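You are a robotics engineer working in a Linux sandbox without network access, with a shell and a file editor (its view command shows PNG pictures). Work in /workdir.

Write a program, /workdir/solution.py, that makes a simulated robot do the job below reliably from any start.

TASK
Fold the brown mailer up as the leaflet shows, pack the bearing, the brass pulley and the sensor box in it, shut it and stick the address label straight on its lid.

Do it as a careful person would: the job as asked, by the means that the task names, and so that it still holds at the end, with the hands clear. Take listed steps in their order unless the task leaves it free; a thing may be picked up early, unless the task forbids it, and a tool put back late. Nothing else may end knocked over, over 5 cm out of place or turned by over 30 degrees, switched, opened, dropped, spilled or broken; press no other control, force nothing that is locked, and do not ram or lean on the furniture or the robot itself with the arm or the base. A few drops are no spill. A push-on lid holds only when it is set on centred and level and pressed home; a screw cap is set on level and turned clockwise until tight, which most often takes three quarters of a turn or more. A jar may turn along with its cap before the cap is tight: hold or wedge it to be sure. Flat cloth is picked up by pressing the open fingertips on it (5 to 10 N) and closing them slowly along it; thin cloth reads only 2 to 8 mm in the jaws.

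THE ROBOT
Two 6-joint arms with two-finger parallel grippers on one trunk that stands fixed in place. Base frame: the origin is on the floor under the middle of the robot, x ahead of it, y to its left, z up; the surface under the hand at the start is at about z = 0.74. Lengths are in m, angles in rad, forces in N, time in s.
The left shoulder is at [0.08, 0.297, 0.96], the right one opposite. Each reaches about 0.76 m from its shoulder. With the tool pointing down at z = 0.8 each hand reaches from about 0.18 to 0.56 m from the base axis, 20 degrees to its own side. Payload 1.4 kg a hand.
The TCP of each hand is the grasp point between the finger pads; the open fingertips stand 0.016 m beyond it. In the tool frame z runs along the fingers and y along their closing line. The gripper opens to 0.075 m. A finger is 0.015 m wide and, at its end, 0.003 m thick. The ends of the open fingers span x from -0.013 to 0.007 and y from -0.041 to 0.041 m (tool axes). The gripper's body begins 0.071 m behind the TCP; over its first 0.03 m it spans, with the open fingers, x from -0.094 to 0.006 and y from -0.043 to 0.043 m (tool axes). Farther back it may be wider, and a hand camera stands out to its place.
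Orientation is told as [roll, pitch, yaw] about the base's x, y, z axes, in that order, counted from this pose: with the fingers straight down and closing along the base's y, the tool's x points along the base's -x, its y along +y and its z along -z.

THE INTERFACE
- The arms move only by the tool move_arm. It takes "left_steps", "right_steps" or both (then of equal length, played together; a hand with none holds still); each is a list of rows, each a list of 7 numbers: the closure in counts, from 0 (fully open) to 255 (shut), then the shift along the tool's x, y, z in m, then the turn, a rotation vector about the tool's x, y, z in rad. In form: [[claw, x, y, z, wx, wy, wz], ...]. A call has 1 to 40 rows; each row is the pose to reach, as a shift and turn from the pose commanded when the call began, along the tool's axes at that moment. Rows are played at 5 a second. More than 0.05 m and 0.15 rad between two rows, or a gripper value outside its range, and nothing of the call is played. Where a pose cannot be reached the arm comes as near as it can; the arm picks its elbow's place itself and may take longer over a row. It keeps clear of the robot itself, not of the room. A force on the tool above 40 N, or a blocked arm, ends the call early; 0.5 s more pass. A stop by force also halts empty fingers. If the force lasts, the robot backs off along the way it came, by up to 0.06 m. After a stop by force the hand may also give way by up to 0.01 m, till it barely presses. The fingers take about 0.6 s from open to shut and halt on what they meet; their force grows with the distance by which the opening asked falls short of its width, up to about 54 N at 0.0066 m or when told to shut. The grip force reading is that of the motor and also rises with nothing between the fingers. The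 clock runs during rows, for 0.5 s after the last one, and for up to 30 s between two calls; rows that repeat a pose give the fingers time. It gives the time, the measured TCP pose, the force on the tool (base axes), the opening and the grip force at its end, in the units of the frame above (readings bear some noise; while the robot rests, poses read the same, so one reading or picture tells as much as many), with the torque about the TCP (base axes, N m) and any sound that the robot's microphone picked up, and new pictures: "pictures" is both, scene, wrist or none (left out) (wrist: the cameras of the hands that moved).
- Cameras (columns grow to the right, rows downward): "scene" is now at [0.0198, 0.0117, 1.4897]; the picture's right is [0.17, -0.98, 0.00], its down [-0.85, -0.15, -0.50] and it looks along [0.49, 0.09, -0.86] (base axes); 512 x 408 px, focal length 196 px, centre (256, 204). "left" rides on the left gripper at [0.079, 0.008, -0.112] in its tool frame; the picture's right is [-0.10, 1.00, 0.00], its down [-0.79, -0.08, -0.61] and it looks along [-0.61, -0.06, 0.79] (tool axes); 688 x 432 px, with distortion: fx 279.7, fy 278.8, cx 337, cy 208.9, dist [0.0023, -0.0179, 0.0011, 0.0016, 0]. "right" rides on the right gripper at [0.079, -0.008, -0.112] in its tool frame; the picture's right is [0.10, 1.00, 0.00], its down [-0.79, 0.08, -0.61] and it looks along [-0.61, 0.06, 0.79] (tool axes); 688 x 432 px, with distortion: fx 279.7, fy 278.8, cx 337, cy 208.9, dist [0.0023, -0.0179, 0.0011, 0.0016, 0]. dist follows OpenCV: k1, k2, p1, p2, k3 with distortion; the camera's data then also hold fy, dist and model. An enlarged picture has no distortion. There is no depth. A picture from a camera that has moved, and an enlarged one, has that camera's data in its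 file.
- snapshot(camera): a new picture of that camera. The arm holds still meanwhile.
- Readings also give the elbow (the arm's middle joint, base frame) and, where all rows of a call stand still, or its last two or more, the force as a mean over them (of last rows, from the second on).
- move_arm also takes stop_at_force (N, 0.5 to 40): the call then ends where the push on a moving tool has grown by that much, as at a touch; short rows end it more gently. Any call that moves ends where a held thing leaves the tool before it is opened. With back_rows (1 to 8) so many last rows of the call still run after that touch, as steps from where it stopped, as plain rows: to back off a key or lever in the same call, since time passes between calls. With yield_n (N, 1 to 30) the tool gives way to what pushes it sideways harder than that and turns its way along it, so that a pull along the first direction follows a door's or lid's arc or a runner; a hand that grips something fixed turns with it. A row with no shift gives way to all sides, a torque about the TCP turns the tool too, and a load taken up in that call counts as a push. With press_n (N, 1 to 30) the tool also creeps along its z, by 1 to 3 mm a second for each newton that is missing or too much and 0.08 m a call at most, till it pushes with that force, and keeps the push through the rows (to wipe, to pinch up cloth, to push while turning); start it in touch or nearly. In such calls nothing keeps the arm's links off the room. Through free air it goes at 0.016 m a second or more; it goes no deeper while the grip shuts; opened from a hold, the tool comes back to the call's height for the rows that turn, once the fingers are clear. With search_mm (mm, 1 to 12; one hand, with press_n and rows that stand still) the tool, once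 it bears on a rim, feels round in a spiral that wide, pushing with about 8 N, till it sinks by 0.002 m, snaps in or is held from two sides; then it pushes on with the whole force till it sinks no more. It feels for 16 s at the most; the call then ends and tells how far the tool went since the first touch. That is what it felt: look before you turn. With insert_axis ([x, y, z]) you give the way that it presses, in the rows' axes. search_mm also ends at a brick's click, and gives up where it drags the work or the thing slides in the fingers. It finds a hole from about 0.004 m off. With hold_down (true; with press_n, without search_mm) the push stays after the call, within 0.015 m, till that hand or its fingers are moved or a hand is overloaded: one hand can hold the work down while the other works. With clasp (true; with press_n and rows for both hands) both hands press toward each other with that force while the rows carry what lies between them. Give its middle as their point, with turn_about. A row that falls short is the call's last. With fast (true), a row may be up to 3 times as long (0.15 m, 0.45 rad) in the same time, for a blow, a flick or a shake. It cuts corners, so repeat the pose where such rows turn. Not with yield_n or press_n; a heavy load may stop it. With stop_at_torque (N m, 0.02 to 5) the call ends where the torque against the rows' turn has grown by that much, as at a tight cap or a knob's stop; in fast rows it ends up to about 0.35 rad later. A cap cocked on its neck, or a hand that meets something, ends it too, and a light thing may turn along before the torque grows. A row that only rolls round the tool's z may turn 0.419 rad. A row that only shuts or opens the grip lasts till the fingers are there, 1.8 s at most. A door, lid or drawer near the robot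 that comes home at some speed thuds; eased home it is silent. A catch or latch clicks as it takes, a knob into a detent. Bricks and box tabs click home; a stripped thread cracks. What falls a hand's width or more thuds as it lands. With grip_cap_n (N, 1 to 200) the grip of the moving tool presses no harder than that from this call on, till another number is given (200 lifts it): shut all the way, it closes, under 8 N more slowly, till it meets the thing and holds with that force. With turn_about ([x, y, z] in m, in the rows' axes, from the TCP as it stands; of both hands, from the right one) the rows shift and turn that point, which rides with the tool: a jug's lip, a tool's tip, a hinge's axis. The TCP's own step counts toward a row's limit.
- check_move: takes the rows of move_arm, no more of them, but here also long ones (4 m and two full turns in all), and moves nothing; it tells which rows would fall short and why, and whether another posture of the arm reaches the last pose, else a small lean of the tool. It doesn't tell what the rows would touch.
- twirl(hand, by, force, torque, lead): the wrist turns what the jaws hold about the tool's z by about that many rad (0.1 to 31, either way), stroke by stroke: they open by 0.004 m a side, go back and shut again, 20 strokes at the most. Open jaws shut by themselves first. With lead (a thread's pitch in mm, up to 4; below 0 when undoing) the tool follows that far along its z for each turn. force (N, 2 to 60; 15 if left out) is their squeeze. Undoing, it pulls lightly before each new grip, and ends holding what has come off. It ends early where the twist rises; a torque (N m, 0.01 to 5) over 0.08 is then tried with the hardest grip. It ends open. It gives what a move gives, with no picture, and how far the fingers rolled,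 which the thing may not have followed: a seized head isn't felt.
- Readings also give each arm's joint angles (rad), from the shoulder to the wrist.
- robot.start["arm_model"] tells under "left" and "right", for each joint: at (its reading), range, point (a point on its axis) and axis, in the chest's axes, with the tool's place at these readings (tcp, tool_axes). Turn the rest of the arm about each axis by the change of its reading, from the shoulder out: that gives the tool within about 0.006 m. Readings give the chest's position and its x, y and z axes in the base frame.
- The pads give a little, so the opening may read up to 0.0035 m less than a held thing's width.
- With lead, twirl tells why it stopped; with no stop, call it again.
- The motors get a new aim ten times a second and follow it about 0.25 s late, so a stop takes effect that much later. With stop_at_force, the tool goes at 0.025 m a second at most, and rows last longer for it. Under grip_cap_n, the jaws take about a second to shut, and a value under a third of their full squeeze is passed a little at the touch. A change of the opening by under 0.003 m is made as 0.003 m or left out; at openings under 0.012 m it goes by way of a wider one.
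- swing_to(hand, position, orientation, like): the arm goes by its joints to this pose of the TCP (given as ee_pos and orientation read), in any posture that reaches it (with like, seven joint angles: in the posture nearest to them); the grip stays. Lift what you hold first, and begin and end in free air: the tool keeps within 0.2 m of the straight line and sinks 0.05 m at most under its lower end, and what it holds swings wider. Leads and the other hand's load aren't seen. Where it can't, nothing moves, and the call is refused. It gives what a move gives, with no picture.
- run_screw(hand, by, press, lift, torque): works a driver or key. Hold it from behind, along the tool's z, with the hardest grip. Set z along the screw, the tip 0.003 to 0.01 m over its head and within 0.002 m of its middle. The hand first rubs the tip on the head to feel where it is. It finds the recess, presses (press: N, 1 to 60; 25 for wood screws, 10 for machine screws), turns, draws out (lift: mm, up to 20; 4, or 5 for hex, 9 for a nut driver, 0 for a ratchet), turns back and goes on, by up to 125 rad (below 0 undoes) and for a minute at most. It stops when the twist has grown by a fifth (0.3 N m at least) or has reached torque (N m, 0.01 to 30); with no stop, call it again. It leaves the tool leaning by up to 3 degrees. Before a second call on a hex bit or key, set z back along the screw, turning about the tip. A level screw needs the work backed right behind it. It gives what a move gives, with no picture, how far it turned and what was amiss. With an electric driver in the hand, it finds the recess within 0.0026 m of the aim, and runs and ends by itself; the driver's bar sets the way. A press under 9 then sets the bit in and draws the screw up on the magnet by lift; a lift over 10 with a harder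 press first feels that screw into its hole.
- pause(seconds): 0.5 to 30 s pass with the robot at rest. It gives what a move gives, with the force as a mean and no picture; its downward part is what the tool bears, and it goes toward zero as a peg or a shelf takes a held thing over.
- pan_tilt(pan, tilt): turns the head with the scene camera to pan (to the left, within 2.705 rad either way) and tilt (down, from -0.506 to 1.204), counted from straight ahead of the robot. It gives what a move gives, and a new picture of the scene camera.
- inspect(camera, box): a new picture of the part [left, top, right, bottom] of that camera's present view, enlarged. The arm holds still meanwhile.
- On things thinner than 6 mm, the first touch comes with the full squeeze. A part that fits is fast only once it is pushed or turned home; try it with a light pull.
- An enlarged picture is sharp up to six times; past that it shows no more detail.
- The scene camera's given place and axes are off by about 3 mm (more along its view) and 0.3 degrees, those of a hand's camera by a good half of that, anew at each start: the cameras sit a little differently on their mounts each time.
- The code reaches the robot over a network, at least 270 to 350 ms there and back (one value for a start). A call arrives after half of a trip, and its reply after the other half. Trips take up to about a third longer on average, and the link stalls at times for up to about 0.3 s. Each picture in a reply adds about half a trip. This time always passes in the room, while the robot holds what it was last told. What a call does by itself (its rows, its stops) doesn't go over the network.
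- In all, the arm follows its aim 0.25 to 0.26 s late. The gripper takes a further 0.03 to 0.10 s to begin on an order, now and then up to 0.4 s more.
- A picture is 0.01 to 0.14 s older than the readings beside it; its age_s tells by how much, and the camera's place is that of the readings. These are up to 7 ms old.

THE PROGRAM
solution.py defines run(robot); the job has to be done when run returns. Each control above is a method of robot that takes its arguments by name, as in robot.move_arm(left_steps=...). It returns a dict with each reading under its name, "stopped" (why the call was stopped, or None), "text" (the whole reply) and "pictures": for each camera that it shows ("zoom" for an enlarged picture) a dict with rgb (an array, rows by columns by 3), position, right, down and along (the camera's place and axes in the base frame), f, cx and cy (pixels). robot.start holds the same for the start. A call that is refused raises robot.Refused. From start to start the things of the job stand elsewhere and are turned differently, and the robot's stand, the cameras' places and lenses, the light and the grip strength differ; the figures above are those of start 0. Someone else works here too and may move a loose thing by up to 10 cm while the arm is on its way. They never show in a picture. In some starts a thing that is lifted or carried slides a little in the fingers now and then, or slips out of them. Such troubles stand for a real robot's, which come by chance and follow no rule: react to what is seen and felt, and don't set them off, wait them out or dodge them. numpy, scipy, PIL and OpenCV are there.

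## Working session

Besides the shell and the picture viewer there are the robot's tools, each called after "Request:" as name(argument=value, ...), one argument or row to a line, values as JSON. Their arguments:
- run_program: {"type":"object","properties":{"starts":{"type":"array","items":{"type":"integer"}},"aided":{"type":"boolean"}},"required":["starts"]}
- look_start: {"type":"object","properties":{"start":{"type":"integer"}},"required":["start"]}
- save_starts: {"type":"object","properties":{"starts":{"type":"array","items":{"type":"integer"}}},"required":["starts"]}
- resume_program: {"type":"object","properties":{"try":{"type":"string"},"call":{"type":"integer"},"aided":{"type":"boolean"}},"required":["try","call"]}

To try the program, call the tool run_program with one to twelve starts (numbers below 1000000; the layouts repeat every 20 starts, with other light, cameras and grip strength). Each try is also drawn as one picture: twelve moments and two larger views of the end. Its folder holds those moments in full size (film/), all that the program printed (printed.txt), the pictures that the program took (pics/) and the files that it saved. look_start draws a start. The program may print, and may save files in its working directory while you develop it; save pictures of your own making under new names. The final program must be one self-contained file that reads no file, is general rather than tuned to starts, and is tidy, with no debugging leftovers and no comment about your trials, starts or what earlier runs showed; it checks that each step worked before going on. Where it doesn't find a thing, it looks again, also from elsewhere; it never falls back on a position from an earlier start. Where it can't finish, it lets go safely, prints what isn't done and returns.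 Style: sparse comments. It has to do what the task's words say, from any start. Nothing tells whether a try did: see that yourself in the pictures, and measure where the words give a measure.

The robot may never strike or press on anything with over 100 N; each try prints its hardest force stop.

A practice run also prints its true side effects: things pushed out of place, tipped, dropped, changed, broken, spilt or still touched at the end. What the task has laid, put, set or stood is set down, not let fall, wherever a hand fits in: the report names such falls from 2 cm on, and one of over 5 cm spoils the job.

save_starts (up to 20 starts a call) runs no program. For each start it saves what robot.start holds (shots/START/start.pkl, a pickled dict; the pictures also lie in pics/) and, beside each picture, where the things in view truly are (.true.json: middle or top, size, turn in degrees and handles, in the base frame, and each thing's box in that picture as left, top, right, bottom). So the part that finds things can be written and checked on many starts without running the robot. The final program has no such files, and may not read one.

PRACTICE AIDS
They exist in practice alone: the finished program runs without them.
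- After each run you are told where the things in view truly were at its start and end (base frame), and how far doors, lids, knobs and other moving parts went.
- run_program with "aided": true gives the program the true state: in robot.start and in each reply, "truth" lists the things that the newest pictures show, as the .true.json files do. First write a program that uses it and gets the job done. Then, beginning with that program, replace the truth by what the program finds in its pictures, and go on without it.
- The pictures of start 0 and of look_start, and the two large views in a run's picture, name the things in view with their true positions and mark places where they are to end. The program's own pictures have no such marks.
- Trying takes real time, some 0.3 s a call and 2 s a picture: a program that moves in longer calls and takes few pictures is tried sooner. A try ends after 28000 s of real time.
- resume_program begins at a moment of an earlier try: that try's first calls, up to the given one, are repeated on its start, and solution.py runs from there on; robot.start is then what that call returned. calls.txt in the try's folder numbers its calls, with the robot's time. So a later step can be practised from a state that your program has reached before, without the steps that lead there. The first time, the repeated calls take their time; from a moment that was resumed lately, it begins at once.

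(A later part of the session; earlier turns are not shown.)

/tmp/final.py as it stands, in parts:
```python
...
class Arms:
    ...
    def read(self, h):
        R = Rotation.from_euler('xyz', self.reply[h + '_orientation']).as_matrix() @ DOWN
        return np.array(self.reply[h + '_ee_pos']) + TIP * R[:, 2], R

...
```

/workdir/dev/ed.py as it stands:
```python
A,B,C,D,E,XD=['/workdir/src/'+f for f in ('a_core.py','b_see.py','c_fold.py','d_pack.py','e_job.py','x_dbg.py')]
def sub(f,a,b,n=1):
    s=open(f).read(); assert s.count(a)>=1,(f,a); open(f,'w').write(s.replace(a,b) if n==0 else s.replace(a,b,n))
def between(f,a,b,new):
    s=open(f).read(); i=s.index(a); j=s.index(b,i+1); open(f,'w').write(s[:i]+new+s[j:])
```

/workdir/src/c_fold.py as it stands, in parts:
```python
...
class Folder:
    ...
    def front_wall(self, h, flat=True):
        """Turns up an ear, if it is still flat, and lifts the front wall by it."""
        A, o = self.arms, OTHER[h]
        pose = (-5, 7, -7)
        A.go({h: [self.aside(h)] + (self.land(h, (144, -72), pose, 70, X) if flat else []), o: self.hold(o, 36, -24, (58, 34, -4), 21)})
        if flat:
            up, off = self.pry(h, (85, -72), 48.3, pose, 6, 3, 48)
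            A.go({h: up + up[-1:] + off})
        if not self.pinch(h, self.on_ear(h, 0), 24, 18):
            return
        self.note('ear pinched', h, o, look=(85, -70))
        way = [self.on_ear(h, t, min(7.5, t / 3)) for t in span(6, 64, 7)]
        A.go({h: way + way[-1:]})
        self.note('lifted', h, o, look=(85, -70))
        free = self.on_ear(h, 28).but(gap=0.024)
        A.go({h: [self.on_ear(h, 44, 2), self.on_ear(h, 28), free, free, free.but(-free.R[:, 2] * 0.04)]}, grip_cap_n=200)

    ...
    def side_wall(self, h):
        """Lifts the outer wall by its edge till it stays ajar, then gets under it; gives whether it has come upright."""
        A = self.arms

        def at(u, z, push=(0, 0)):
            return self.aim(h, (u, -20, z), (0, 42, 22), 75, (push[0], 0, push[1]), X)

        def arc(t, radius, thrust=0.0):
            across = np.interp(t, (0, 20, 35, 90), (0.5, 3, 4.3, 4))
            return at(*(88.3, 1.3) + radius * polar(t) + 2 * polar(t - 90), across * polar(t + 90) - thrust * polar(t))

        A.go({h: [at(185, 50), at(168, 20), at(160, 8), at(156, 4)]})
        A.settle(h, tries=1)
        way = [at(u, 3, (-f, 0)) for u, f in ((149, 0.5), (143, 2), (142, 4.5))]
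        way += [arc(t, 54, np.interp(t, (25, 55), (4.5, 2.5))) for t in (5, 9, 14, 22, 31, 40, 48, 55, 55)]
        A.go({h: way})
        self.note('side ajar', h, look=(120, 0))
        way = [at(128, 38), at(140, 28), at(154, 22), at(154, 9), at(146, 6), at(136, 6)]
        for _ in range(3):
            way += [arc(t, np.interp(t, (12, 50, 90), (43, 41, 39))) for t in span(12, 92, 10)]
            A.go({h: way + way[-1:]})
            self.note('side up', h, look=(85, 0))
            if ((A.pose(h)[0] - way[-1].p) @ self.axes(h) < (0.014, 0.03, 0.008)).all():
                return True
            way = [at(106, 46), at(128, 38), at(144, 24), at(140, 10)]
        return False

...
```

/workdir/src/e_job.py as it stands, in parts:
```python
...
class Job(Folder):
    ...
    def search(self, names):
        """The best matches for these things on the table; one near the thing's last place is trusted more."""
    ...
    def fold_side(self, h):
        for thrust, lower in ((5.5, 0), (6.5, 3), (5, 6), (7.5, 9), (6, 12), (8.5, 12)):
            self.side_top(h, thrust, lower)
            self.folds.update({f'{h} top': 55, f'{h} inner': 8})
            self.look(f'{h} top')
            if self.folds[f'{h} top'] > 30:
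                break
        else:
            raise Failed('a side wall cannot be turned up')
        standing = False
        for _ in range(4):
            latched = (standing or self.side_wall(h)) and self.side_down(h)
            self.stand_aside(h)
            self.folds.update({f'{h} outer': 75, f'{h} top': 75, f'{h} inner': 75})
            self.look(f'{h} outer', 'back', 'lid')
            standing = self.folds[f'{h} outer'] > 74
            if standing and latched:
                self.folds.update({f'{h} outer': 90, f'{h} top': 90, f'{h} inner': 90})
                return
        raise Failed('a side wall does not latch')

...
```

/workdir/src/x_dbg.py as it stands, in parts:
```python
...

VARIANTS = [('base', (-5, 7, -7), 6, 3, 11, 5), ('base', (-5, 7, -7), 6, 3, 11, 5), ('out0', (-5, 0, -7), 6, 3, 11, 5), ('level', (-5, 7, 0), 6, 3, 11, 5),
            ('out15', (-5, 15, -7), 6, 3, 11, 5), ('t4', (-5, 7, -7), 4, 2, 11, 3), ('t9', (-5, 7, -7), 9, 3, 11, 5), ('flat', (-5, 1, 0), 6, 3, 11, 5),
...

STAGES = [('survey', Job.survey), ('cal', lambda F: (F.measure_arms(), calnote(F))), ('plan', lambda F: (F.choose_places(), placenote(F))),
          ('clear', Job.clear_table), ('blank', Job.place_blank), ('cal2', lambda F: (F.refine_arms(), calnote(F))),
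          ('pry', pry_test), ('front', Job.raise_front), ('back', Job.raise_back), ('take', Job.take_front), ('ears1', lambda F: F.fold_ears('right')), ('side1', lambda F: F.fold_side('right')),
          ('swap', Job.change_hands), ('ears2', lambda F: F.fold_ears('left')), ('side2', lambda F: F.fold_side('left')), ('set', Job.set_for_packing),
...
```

```bash
cd /workdir; ./lg 093_start129 | cut -c1-150 | tail -50; for s in 110 107 108 114 116 104 121 122 123 125 126; do echo "# $s"; grep ' land(' runs/093_start$s/log.txt | awk '{n=$1; l=$NF; sub(/.*\)/,"",l); k=gsub(/[0-9]+\(/,"&"); printf "%s:%s/%d ", n, l, k} END {print ""}'; done
```

```text
158 look (299 -19 -88) seen 0.75 err(3 3 -0.1) front=-2 right front ear=2 | 
158 [417] space -13:
161 look (299 -19 -88) seen 0.96 err(3 3 0.0) | 
161 [427] space -12:
161 [427] cage 25 turn 6 of 6 [(array([-138, -58]), (-40, 0)), (array([138, 58]), (0, 0))]:
!! 17 of 20 ["left : row 19 (row 19: the arm would meet the robot's body; short by 0.024 m and 0.0 rad)"]
166 [440] landed: l(150 -72 1) e(-2 0 1) g0 F(0 0 4) r(149 75 3) e(-3 3 3) g0 F(0 0 6)
167 [442] seated: l(118 -45 5) e(-20 13 4) g0 F(1 -1 0) r(130 57 4) e(-8 -1 1) g0 F(-1 3 3)
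168 [444] slid: l(98 -52 4) e(-22 10 3) g0 F(1 0 1) r(135 76 4) e(-7 -8 2) g0 F(0 -3 2)
169 [445] trimmed: l(98 -53 4) e(-34 17 4) g0 F(-1 2 1) r(138 89 4) e(-10 0 2) g0 F(0 -1 1)
172 look (299 -15 -88) seen 0.96 err(2 3 -0.3) | 
172 [452] space -10:
172 [452] cage 25 turn 6 of 6 [(array([-138, -58]), (-40, 0)), (array([138, 58]), (0, 0))]:
!! 17 of 20 ["left : row 19 (row 19: the arm would meet the robot's body; short by 0.015 m and 0.0 rad)"]
178 [466] landed: l(151 -71 1) e(-2 1 1) g0 F(1 -2 5) r(150 76 3) e(-2 4 3) g0 F(0 2 5)
179 [469] seated: l(130 -53 1) e(-8 5 0) g0 F(2 -3 2) r(137 63 4) e(-1 5 0) g0 F(4 4 1)
180 [470] slid: l(110 -61 1) e(-6 1 0) g0 F(6 -2 3) r(145 83 4) e(-2 1 1) g0 F(2 -3 2)
181 [471] trimmed: l(110 -61 1) e(-10 2 1) g0 F(-1 -2 2) r(145 84 4) e(-3 3 1) g0 F(0 -1 2)
184 look (293 -22 -85) seen 0.86 err(3 3 0.3) | 
184 [478] space -12:
184 [478] cage 24 turn 3 of 3 [(array([-138, 58]), (0, 0)), (array([138, -58]), (-40, -8))]:
187 [489] landed: l(153 70 -2) e(1 -3 -2) g0 F(0 -1 4) r(152 -72 3) e(0 0 3) g0 F(-1 0 6)
188 [491] seated: l(143 63 -2) e(5 5 0) g0 F(4 4 3) r(134 -53 3) e(-4 5 0) g0 F(2 -3 3)
189 [492] slid: l(138 71 -2) e(6 4 0) g0 F(4 0 2) r(148 -27 4) e(-2 6 1) g0 F(1 -3 6)
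190 [494] trimmed: l(136 70 -2) e(10 6 0) g0 F(5 0 2) r(150 -28 4) e(-2 11 1) g0 F(-3 2 3)
193 look (313 -27 -81) seen 0.88 err(3 4 0.3) | 
193 [500] space 1:
195 look (313 -27 -81) seen 0.85 err(3 4 0.3) front=-0 right front ear=-0 | 
195 [507] space 1:
197 [517] edge: r(77 -64 22) e(-21 4 7) g70 F(1 -1 -1) l(45 -31 -1) e(9 -7 -7) g0 F(0 0 20)
202 look (312 -26 -82) seen 0.67 err(3 3 -0.0) front=-0 right front ear=-0 | 
202 [531] space 3:
204 [542] edge: r(74 -63 21) e(-24 6 6) g70 F(0 1 0) l(44 -32 -1) e(8 -8 -7) g0 F(-2 0 19)
206 [550] edge: r(73 -63 21) e(-25 6 7) g70 F(0 1 -1) l(44 -32 -1) e(8 -8 -7) g0 F(-2 1 20)
208 [557] edge: r(75 -62 21) e(-23 7 7) g70 F(-1 2 -1) l(44 -32 -1) e(8 -8 -7) g0 F(-1 2 20)
210 [564] edge: r(86 -67 18) e(-12 2 3) g70 F(3 1 -1) l(44 -32 -1) e(8 -8 -7) g0 F(-1 1 20)
!! stopped in row 11 (left hand): the force on the tool passed its limit at 40 N (the reading 10 of 15 []
217 look (303 -10 -86) seen 0.76 err(3 3 -0.2) front=-2 right front ear=4 | 
217 [580] space -3:
219 [592] edge: r(89 -67 16) e(-9 2 2) g70 F(3 2 -1) l(48 -33 -1) e(12 -9 -7) g0 F(-1 0 23)
221 [601] ear pinched: r(94 -87 21) e(-2 0 3) g2 F(0 0 2) l(48 -33 -1) e(12 -9 -7) g0 F(-2 0 23)
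222 [605] lifted: r(93 -47 44) e(-5 10 2) g4 F(4 -5 -3) l(48 -31 2) e(12 -7 -4) g0 F(2 1 25)
225 look (304 1 -84) seen 0.72 err(3 4 -0.3) front=16 right front ear=27 | fw=21 rfe=26
!! stopped in row 13 (right hand): the arm was blocked (arm near the robot's body); the comma 12 of 25 []
!! -1 of 18 ["rightn: row 1 (row 1: the arm would meet the robot's body; short by 0.021 m and 0.0 rad)"]
227 [617] pushed: r(70 -74 38) e(-1 2 -8) g70 F(1 0 1) l(33 -26 4) e(3 1 -3) g0 F(1 0 6)
228 [620] gripped: r(81 -68 15) e(9 -11 -19) g0 F(1 0 0) l(33 -26 4) e(3 1 -3) g0 F(1 0 6)
230 [625] bent: r(77 -36 13) e(5 -9 -9) g0 F(0 -2 5)
231 [629] released: r(75 -54 71) e(3 1 -13) g30 F(0 0 -2)
FAILED the front wall does not stay up
# 110
base:1.4/1 base:7.2/1 out0:-0.0/1 level:6.3/1 out15:1.4/1 t4:5.3/1 t9:1.0/2 flat:6.9/1 near:1.3/1 front:5.9/1 out-6:0.4/1 base:1.3/1 
# 107
base:1.2/1 base:8.7/1 out0:1.4/1 level:10.0/1 out15:1.1/1 t4:7.6/1 t9:1.1/1 flat:8.9/1 near:1.4/1 front:9.5/1 out-6:0.0/1 base:1.1/1 
# 108
base:1.2/2 base:1.4/2 out0:0.0/1 level:7.7/2 out15:1.0/2 t4:8.2/2 t9:1.1/2 flat:6.1/1 near:0.8/2 front:4.0/1 out-6:0.0/1 base:0.1/2 
# 114
base:1.4/1 base:9.0/1 out0:1.4/1 level:8.9/1 out15:1.1/1 t4:6.0/1 t9:1.1/1 flat:7.9/1 near:1.3/1 front:7.2/1 out-6:0.0/1 base:5.8/1 
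# 116
base:1.1/1 base:1.3/1 out0:1.4/1 level:6.6/1 out15:1.1/1 t4:5.5/1 t9:1.1/1 flat:8.6/1 near:1.4/1 front:0.5/1 out-6:0.5/1 base:1.3/1 
# 104
base:1.0/2 base:5.2/1 out0:1.4/1 level:6.4/1 out15:1.4/1 t4:-0.0/2 t9:1.1/2 flat:6.6/1 near:1.3/2 front:5.1/2 out-6:0.0/1 base:0.1/1 
# 121
base:1.1/2 base:5.0/1 out0:1.0/1 level:7.5/2 out15:0.4/2 t4:0.7/3 t9:1.2/2 flat:6.2/1 near:0.0/2 front:4.0/1 out-6:0.0/1 base:0.0/1 
# 122
base:1.4/2 base:4.2/1 out0:0.0/1 level:5.0/1 out15:0.8/2 t4:3.8/1 t9:4.6/1 flat:5.4/1 near:4.9/1 front:1.1/2 out-6:1.1/1 base:6.4/2 
# 123
base:1.4/1 base:7.7/1 out0:0.8/1 level:6.9/1 out15:1.4/1 t4:6.3/1 t9:1.1/1 flat:9.3/1 near:1.4/1 front:8.2/1 out-6:0.0/1 base:1.4/1 
# 125
base:1.3/2 base:5.3/1 out0:1.4/1 level:5.0/1 out15:4.3/1 t4:3.7/1 t9:8.8/2 flat:5.5/1 near:0.5/2 front:4.7/1 out-6:0.0/1 base:1.1/2 
# 126
base:0.6/2 base:1.2/2 out0:1.1/1 level:9.4/2 out15:0.8/1 t4:3.9/1 t9:4.7/1 flat:5.5/1 near:0.9/2 front:5.0/1 out-6:0.0/1 base:-0.0/2 
```

```bash
cd /workdir; ./lg 093_start129 'places|cage|look|space|==|!!|edge|pinched' | cut -c1-150 | head -60; ./lg 093 'places' | cut -c1-150
```

```text
## 093_start129
 4 look (272 -187 -70) seen 0.77 err(3 4 0.3) | 
 6 look (272 -188 -70) seen 0.76 err(3 3 0.2) | 
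== survey: call 9 sim 27 real 111
 14 look (272 -188 -70) seen 0.76 err(3 3 0.2) | 
== cal: call 15 sim 50 real 168
places {'walls': '310 -30 -82', 'right': '405 30 -90', 'left': '405 -10 -90', 'lid': '410 15 -90'} space 3 18 18 pivot 331 -24 leaflet 580 -92 -82 edg
== plan: call 15 sim 50 real 190
 18 pulley 0.88 (382 179) err(6 9) tilt 0 space 53 grip [ 0. 15. 0. 0.08]
 29 bearing 0.95 (407 48) err(6 8) tilt 0 space 76 grip [ 0. 15. 0. 0.08]
 39 look (272 -188 -70) seen 0.76 err(3 3 0.2) | 
== clear: call 43 sim 125 real 323
 43 [126] cage 24 turn -12 of -12 [(array([-138, 58]), (0, 0)), (array([138, -58]), (0, -8))]:
 52 look (311 -38 -84) seen 0.94 err(3 4 -0.1) | 
 52 [151] space 4:
== blank: call 53 sim 153 real 377
 58 look (311 -38 -84) seen 0.95 err(3 4 -0.2) | 
 58 [168] space 4:
== cal2: call 59 sim 181 real 437
 61 look (311 -38 -84) seen 0.92 err(3 4 -0.1) | 
!! 6 of 12 ["rightn: row 8 (row 8: the arm would meet the robot's body; short by 0.003 m and 0.0 rad)"]
!! -1 of 9 ["rightn: row 1 (row 1: the arm would meet the robot's body; short by 0.005 m and 0.0 rad)"]
!! -1 of 8 ["rightn: row 1 (row 1: the arm would meet the robot's body; short by 0.02 m and 0.07 rad)"]
!! 0 of 4 ["rightn: row 2 (row 2: the arm would meet the robot's body; short by 0.008 m and 0.035 rad)"]
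== pry: call 127 sim 321 real 771
131 look (311 -37 -84) seen 0.92 err(3 4 -0.1) front=-1 right front ear=-0 | 
131 [326] space 4:
133 [337] edge: r(77 -66 19) e(-21 2 4) g70 F(1 -1 0) l(44 -30 -2) e(8 -6 -8) g0 F(-1 0 20)
138 look (309 -34 -87) seen 0.75 err(3 3 0.0) front=-1 right front ear=1 | 
138 [351] space 1:
140 [362] edge: r(70 -60 23) e(-28 9 8) g70 F(0 0 0) l(43 -30 -1) e(7 -6 -7) g0 F(-2 0 20)
142 [369] edge: r(90 -67 17) e(-8 1 2) g70 F(5 0 -1) l(43 -30 -1) e(7 -6 -7) g0 F(-2 0 20)
147 look (304 -27 -87) seen 0.75 err(3 4 -0.3) front=-1 right front ear=1 | 
147 [383] space -5:
149 [394] edge: r(69 -57 23) e(-29 11 9) g70 F(0 -1 0) l(44 -30 -1) e(8 -6 -7) g0 F(-2 0 20)
151 [401] edge: r(88 -66 17) e(-10 3 2) g70 F(5 -1 -3) l(44 -30 -1) e(8 -6 -7) g0 F(0 0 20)
!! 11 of 15 ["rightn: row 13 (row 13: the arm would meet the robot's body; short by 0.003 m and 0.0 rad)"]
153 [407] ear pinched: r(98 -86 21) e(2 1 3) g25 F(2 4 0) l(44 -30 -1) e(8 -6 -7) g0 F(-1 1 20)
158 look (299 -19 -88) seen 0.75 err(3 3 -0.1) front=-2 right front ear=2 | 
158 [417] space -13:
161 look (299 -19 -88) seen 0.96 err(3 3 0.0) | 
161 [427] space -12:
161 [427] cage 25 turn 6 of 6 [(array([-138, -58]), (-40, 0)), (array([138, 58]), (0, 0))]:
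!! 17 of 20 ["left : row 19 (row 19: the arm would meet the robot's body; short by 0.024 m and 0.0 rad)"]
172 look (299 -15 -88) seen 0.96 err(2 3 -0.3) | 
172 [452] space -10:
172 [452] cage 25 turn 6 of 6 [(array([-138, -58]), (-40, 0)), (array([138, 58]), (0, 0))]:
!! 17 of 20 ["left : row 19 (row 19: the arm would meet the robot's body; short by 0.015 m and 0.0 rad)"]
184 look (293 -22 -85) seen 0.86 err(3 3 0.3) | 
184 [478] space -12:
184 [478] cage 24 turn 3 of 3 [(array([-138, 58]), (0, 0)), (array([138, -58]), (-40, -8))]:
193 look (313 -27 -81) seen 0.88 err(3 4 0.3) | 
193 [500] space 1:
195 look (313 -27 -81) seen 0.85 err(3 4 0.3) front=-0 right front ear=-0 | 
195 [507] space 1:
197 [517] edge: r(77 -64 22) e(-21 4 7) g70 F(1 -1 -1) l(45 -31 -1) e(9 -7 -7) g0 F(0 0 20)
202 look (312 -26 -82) seen 0.67 err(3 3 -0.0) front=-0 right front ear=-0 | 
202 [531] space 3:
204 [542] edge: r(74 -63 21) e(-24 6 6) g70 F(0 1 0) l(44 -32 -1) e(8 -8 -7) g0 F(-2 0 19)
206 [550] edge: r(73 -63 21) e(-25 6 7) g70 F(0 1 -1) l(44 -32 -1) e(8 -8 -7) g0 F(-2 1 20)
## 093_start104
places {'walls': '350 70 -90', 'right': '405 170 -90', 'left': '405 50 -90', 'lid': '410 15 -90'} space 18 18 18 pivot 391 70 leaflet 640 24 -82 edges
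## 093_start107
places {'walls': '350 30 -90', 'right': '405 30 -90', 'left': '405 -10 -90', 'lid': '410 15 -90'} space 18 18 18 pivot 391 30 leaflet 760 -44 -90 edge
## 093_start108
places {'walls': '400 30 -98', 'right': '405 30 -90', 'left': '405 -10 -90', 'lid': '410 15 -90'} space 18 18 18 pivot 441 24 leaflet 756 16 -94 edges
## 093_start110
places {'walls': '340 90 -90', 'right': '405 110 -90', 'left': '405 -10 -90', 'lid': '410 15 -90'} space 18 18 18 pivot 381 90 leaflet 680 16 -90 edge
## 093_start114
places {'walls': '390 50 -98', 'right': '405 30 -90', 'left': '405 -10 -90', 'lid': '410 15 -90'} space 18 18 18 pivot 431 44 leaflet 760 48 -90 edges
## 093_start116
places {'walls': '350 90 -90', 'right': '385 190 -90', 'left': '405 90 -90', 'lid': '410 15 -90'} space 15 18 18 pivot 391 100 leaflet 796 56 -108 edg
## 093_start121
places {'walls': '350 30 -90', 'right': '395 50 -90', 'left': '405 -10 -90', 'lid': '410 15 -90'} space 18 18 18 pivot 391 30 leaflet 652 8 -96 edges 
## 093_start122
places {'walls': '350 30 -90', 'right': '405 30 -90', 'left': '405 -10 -90', 'lid': '410 15 -90'} space 18 18 18 pivot 391 30 leaflet 832 -100 -88 edg
## 093_start123
places {'walls': '350 50 -90', 'right': '405 70 -90', 'left': '405 -10 -90', 'lid': '410 15 -90'} space 18 18 18 pivot 391 50 leaflet 712 136 -92 edge
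## 093_start125
places {'walls': '390 30 -98', 'right': '405 30 -90', 'left': '405 -10 -90', 'lid': '410 15 -90'} space 18 18 18 pivot 431 24 leaflet 732 -128 -90 edg
## 093_start126
places {'walls': '350 30 -90', 'right': '405 30 -90', 'left': '405 -10 -90', 'lid': '410 15 -90'} space 18 18 18 pivot 391 30 leaflet 680 -140 -90 edg
## 093_start129
places {'walls': '310 -30 -82', 'right': '405 30 -90', 'left': '405 -10 -90', 'lid': '410 15 -90'} space 3 18 18 pivot 331 -24 leaflet 580 -92 -82 edg
```

```bash
cd /workdir; for s in 110 107 108 114 116 104 121 122 123 125 126; do echo "# $s"; sed -n '/== pry/,$p' runs/093_start$s/log.txt | python3 -c "
import sys,re
o=''
for l in sys.stdin:
    if l.startswith('=='): o+=' |'+l.split()[1]+l.split()[5]; continue
    m=re.search(r'edge: \w\(.*?\) e\((-?\d+)',l)
    if m: o+=' e'+m[1]; continue
    if l.startswith('!!'): o+=' !'+('F' if '40 N' in l or 'limit' in l else 'H' if 'held' in l else 'M' if 'meet' in l else '?'); continue
    m=re.search(r'top bent.*?( [rl]iw=\d+)?( [rl]..=[-\d.]+)*$',l)
    if m: o+=' T'+'/'.join(re.findall(r' '+('l' if 'bent: l' in l else 'r')+r'(?:iw|wt)=(\d+)',l)); continue
    m=re.search(r'side ajar.*',l)
    if m: o+=' A'+'/'.join(re.findall(r' '+('l' if 'ajar: l' in l else 'r')+r'ow=(\d+)',l)); continue
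    m=re.search(r'side up.*?e\((.*?)\)',l)
    if m: o+=' U('+m[1]+')'; continue
    m=re.search(r'stroke (\d+)',l)
    if m: o+=' s'+m[1]+('*' if 'CLICK' in l else ''); continue
    m=re.search(r'look .*seen ([\d.]+).* outer=(\d+)',l)
    if m: o+=' L'+m[2]+'/'+m[1]; continue
    m=re.search(r'look .*seen ([\d.]+).* front=(-?\d+)',l)
    if m: o+=' f'+m[2]; continue
print(o)
"; done
```

```text
# 110
 |pry:356 f2 e-36 e-3 f22 f67 |front:422 e-4 |back:487 |take:498 |ears1:543 e-3 T12/119 A20 U(-2 3 8) s0 s1 !H s2 s3* L86/0.74 |side1:597 |swap:615 |ears2:647 e-5 T10/119 A54 U(-2 0 0) s0 s1 s2 s3 s4* L87/0.68 |side2:699
# 107
 |pry:330 f2 e-4 f21 !F f55 f68 |front:420 e-8 |back:487 |take:498 |ears1:544 e-5 T10/122 A56 U(-2 2 1) s0 s1 !H s2 s3 s4 !H s5 L88/0.77 |side1:612 |swap:628 |ears2:661 e-3 T10/122 A61 U(-2 2 -1) s0 s1 s2 s3 s4* L88/0.65 |side2:714
# 108
 |pry:370 f-0 e-28 e-4 f24 f63 |front:434 e-1 |back:499 |take:510 |ears1:555 e-3 T11/119 A50 U(-1 0 1) s0 s1* L88/0.77 |side1:602 |swap:617 |ears2:648 e-5 T11/119 A64 U(-2 -1 1) s0 s1 !M s2 s3 s4 s5* L87/0.67 |side2:707
# 114
 |pry:282 f2 e-3 f21 f65 |front:339 e-9 |back:405 |take:416 |ears1:461 e-4 T10/122 A58 U(-2 -1 3) s0 s1 !H s2 s3* L88/0.71 |side1:516 |swap:533 |ears2:565 e-7 T10/119 A63 U(-2 2 1) s0 s1 !M s2 s3 s4* L88/0.67 |side2:618
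# 116
 |pry:367 f0 e-6 f22 f66 |front:426 e-4 |back:492 |take:503 |ears1:548 e-7 T10 e-10 T10/114 A71 U(-4 3 12) U(-5 5 12) U(-4 5 10) L46/0.72 A74 U(-4 1 5) s0 s1 !H s2 s3* L80/0.65 |side1:649 |swap:666 |ears2:698 e-6 T10/118 A57 U(-4 0 1) s0 s1 s2 s3 s4 s5* L92/0.49 |side2:758
# 104
 |pry:360 f1 e-39 e-6 f22 f67 |front:426 e-3 |back:491 |take:502 |ears1:548 e-5 T9 e-8 T11/114 A66 U(-3 4 11) U(-3 5 11) U(-3 5 8) s0 s1 !H s2 s3 s4 s5* L82/0.70 |side1:636 |swap:653 |ears2:686 e-2 T11/121 A63 U(-1 1 -2) s0 s1 s2 s3 s4* L88/0.66 |side2:737
# 121
 |pry:307 f2 e-16 f1 e-24 e-25 e-27 e-10 f21 f66 |front:410 e-3 |back:476 |take:487 |ears1:532 e-4 T e-5 T e-4 T20/108 A59 U(-2 1 4) s0 s1* L88/0.75 |side1:611 |swap:628 |ears2:658 e-7 T11/118 A64 U(-4 1 2) s0 s1 s2 s3 s4* L87/0.61 |side2:710
# 122
 |pry:476 f2 e-34 e-3 f21 f68 |front:542 e-3 |back:608 |take:619 |ears1:663 e-3 T11/122 A52 !F U(-11 -5 9) U(-13 -1 13) U(-15 0 14) L43/0.64 A71 U(-1 3 0) s0 s1 !H s2 s3 s4 s5 s6 s7 !H s8 s9 s10 s11* L88/0.71 |side1:778 |swap:794 |ears2:826 e-3 T11 A65 U(-1 1 0) s0 s1 !M s2 s3 s4* L88/0.67 |side2:879
# 123
 |pry:309 f1 e-5 f20 f65 |front:369 e-3 |back:437 |take:448 |ears1:495 e-4 T16 e-10 T11/113 A70 U(-2 4 6) s0 s1 !H s2 L88/0.80 |side1:566 |swap:583 |ears2:616 e-4 T11/122 A62 U(-4 1 2) s0 s1 !M s2 s3 !M s4 s5* L87/0.65 |side2:678
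# 125
 |pry:353 f-0 e-6 f23 f64 |front:410 e-4 |back:477 |take:488 |ears1:533 e-5 T12/129 A55 U(-2 2 3) s0 s1* L88/0.78 |side1:580 |swap:597 |ears2:628 e-5 T10/122 A58 U(-3 1 1) s0 s1 !M s2 s3 s4* L87/0.63 |side2:682
# 126
 |pry:388 f2 e-24 e-5 f21 f75 |front:453 e-9 |back:518 |take:529 |ears1:575 e-5 T12/121 A64 U(-2 3 3) s0 s1 !H s2 s3 s4 s5 s6 s7* L88/0.75 |side1:643 |swap:660 |ears2:691 e-6 T10/119 A55 U(-3 1 -1) s0 s1 !M s2 s3 s4 s5* L88/0.65 |side2:750
```

```bash
cd /workdir; cat > /tmp/e4.py <<'EOF'
exec(open('/workdir/dev/ed.py').read())
sub(C, "pose = (-5, 7, -7)", "pose = (-5, 4, 0)")
sub(C, "across = np.interp(t, (0, 20, 35, 90), (0.5, 3, 4.3, 4))", "across = np.interp(t, (0, 20, 35, 90), (0.5, 3, 4.3, 4)) * (1 if thrust else min(1, t / 50))")
sub(C, "np.interp(t, (12, 50, 90), (43, 41, 39))", "np.interp(t, (12, 40, 90), (41, 38, 38))")
sub(C, "(0.014, 0.03, 0.008)", "(0.014, 0.03, 0.0115)")
sub(E, "self.folds[f'{h} outer'] > 74", "self.folds[f'{h} outer'] > 68")
sub(XD, "('pry', pry_test), ", "")
between(XD, "VARIANTS = [", "STAGES = [", "")
EOF
python3 /tmp/e4.py; cat dev/t_plan.py; cat dev/lib.py | head -30
```

```text
from lib import *
exec(''.join(open('/workdir/src/'+f).read() for f in ('c_fold.py','d_pack.py','e_job.py')))
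from parts import truth
NAME={'bearing':'bearing','pulley':'brass pulley','sensor box':'sensor box'}
LEAF={0:(.70,.12,-90),1:(.664,.06,-96),2:(.724,-.07,-86),3:(.72,.1,-90),4:(.76,.008,-82),5:(.872,-.168,-90),6:(.572,-.112,-90),7:(.648,.0,-90),8:(.756,.044,-92),9:(.688,-.112,-82),10:(.808,-.008,-90),11:(.648,-.084,-82),12:(.704,-.112,-84),13:(.672,-.116,-80),14:(.78,0,-90),15:(.66,-.1,-90),16:(.70,.1,-90),17:(.732,0,-86),18:(.73,-.03,-90),19:(.724,.05,-102)}
FR={5:.294,8:.298,14:.296,17:.25,18:.25,19:.25}
Folder.note=lambda *a,**k:None
I=lambda v:' '.join('%d'%round(x) for x in v)
class Cmd(Arms):
    def __init__(s): s.shift=np.zeros(3); s.offset={h:np.zeros(6) for h in HANDS}; s.trim={h:np.zeros(6) for h in HANDS}
def job(s):
    T=truth(s); J=Job.__new__(Job); J.arms=Cmd(); J.folds={}; m=T['brown mailer']; J.box=Box(m['centre'],m['yaw']*DEG)
    J.things={n:Part(n,T[k]['centre'],T[k]['yaw']*DEG) for n,k in NAME.items()}; t=T['address label']; J.things['label']=Box(t['centre'],t['yaw']*DEG)
    f=Box(LEAF[s][:2],LEAF[s][2]*DEG); J.leaflet=Solid(f.at(0,40),f.yaw,(195,40),0,300); J.front=FR.get(s,0.2 if s in(0,1,2,3,10,12,13,15,16) else 0.187); J.left=0.51 if s in(5,6,9,12,17) else 0.56
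    return J
if __name__=='__main__':
  for s in map(int,sys.argv[1:]):
    J=job(s); t0=time.time(); J.choose_places(); t1=time.time()
    print(s,{k:I([*b.centre[:2]*1000,b.yaw/DEG]) for k,b in J.places.items() if k!='lid'},'space',I([1000*x for x in J.space.values()]),I(J.pivot[:2]*1000),'t %.1f'%(t1-t0))
    parts={n:J.things[n] for n in PACKING}; stay={n:p for n,p in parts.items() if J.packing_room(n,parts)>0.004}; o='   stay '+''.join(n[0] for n in stay)
    while len(stay)<3:
        name = max((n for n in parts if n not in stay), key=lambda n: min(0.008, parts[n].best_grip(J.solids(n), (15, 42, -25))[0]) + parts[n].centre[1] / 100)
        sp,g=parts[name].best_grip(J.solids(name),(15,0,28,42,52,-12,-25),True); p,yaw=J.parking_spot(name,g,stay); stay[name]=J.things[name]=p
        o+=' | %s sp %d g(%s)->(%s)'%(name[0],sp*1000,I([g[0]/DEG,g[1],g[2],g[3]*1000]),I([*p.centre[:2]*1000,yaw/DEG]))
    print(o,'rooms',I([1000*J.packing_room(n,stay) for n in PACKING]),'t %.1f'%(time.time()-t1)); t1=time.time(); o='   '
    for _ in range(4):
        turn=wrap(J.places['walls'].yaw-J.box.yaw); sc,cage,path=J.best_slide()
        if cage is None: o+=' NONE'; break
        last=np.linalg.norm(path[-1].centre-J.places['walls'].centre)<1e-4 and abs(wrap(path[-1].yaw-J.places['walls'].yaw))<1e-3
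        cl=[min(x.distance(moved(b,rim_points({}))) for x in J.solids()) for b in path]
        o+=' [%.0f: turn %.0f/%.0f clear %d/%d %s]'%(sc*1000,(path[-1].yaw-path[0].yaw)/DEG,turn/DEG,cl[0]*1000,min(cl[1:])*1000,cage and ';'.join(I([*c[0][0][:2],*c[1]]) for c in cage.values())); J.box=path[-1]
        if last: break
    print(o,'t %.1f'%(time.time()-t1))
import sys,glob,pickle,json,time
sys.path.insert(0,'/workdir/dev')
from tools import loadpic
from PIL import Image
exec(''.join(open('/workdir/src/'+f).read() for f in ('a_core.py','b_see.py')))
np.set_printoptions(linewidth=200,suppress=True)
```

```bash
cd /workdir; ls; wc -l src/*.py; cat mk; cat mkfinal
```

```text
__pycache__
dev
lg
lq
mk
mkfinal
pics
runs
shots
solution.py
src
src_old1
src_old2
src_old3
src_old4
src_old5
src_old6
src_old7
start0
wz
   272 src/a_core.py
   373 src/b_see.py
   483 src/c_fold.py
   210 src/d_pack.py
    96 src/e1.py
    86 src/e2.py
   102 src/e3.py
    88 src/e4.py
   174 src/e5.py
    26 src/e6.py
    27 src/e7.py
    24 src/e8.py
    15 src/e9.py
   623 src/e_job.py
    16 src/f_run.py
   138 src/x_dbg.py
  2753 total
#!/bin/bash
cd /workdir; (cat src/a_core.py src/b_see.py src/c_fold.py src/d_pack.py src/e_job.py src/x_dbg.py; echo; echo "$2"; echo "def run(robot): staged(robot, STAGES, '$1')") > solution.py; python3 -m py_compile solution.py; python3 -m pyflakes solution.py 2>/dev/null | head
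#!/usr/bin/env python3
import re,subprocess,sys
src=''.join(open('/workdir/src/'+f).read() for f in ('a_core.py','b_see.py','c_fold.py','d_pack.py','e_job.py','f_run.py'))
L=[l for l in src.split('\n') if '#DBG' not in l and not re.match(r'\s*self\.note(_look|_thing)?\(',l)]
out=sys.argv[1] if len(sys.argv)>1 else '/workdir/solution.py'
open(out,'w').write('\n'.join(L))
subprocess.run(['python3','-m','py_compile',out])
print(len(L),'lines')
```

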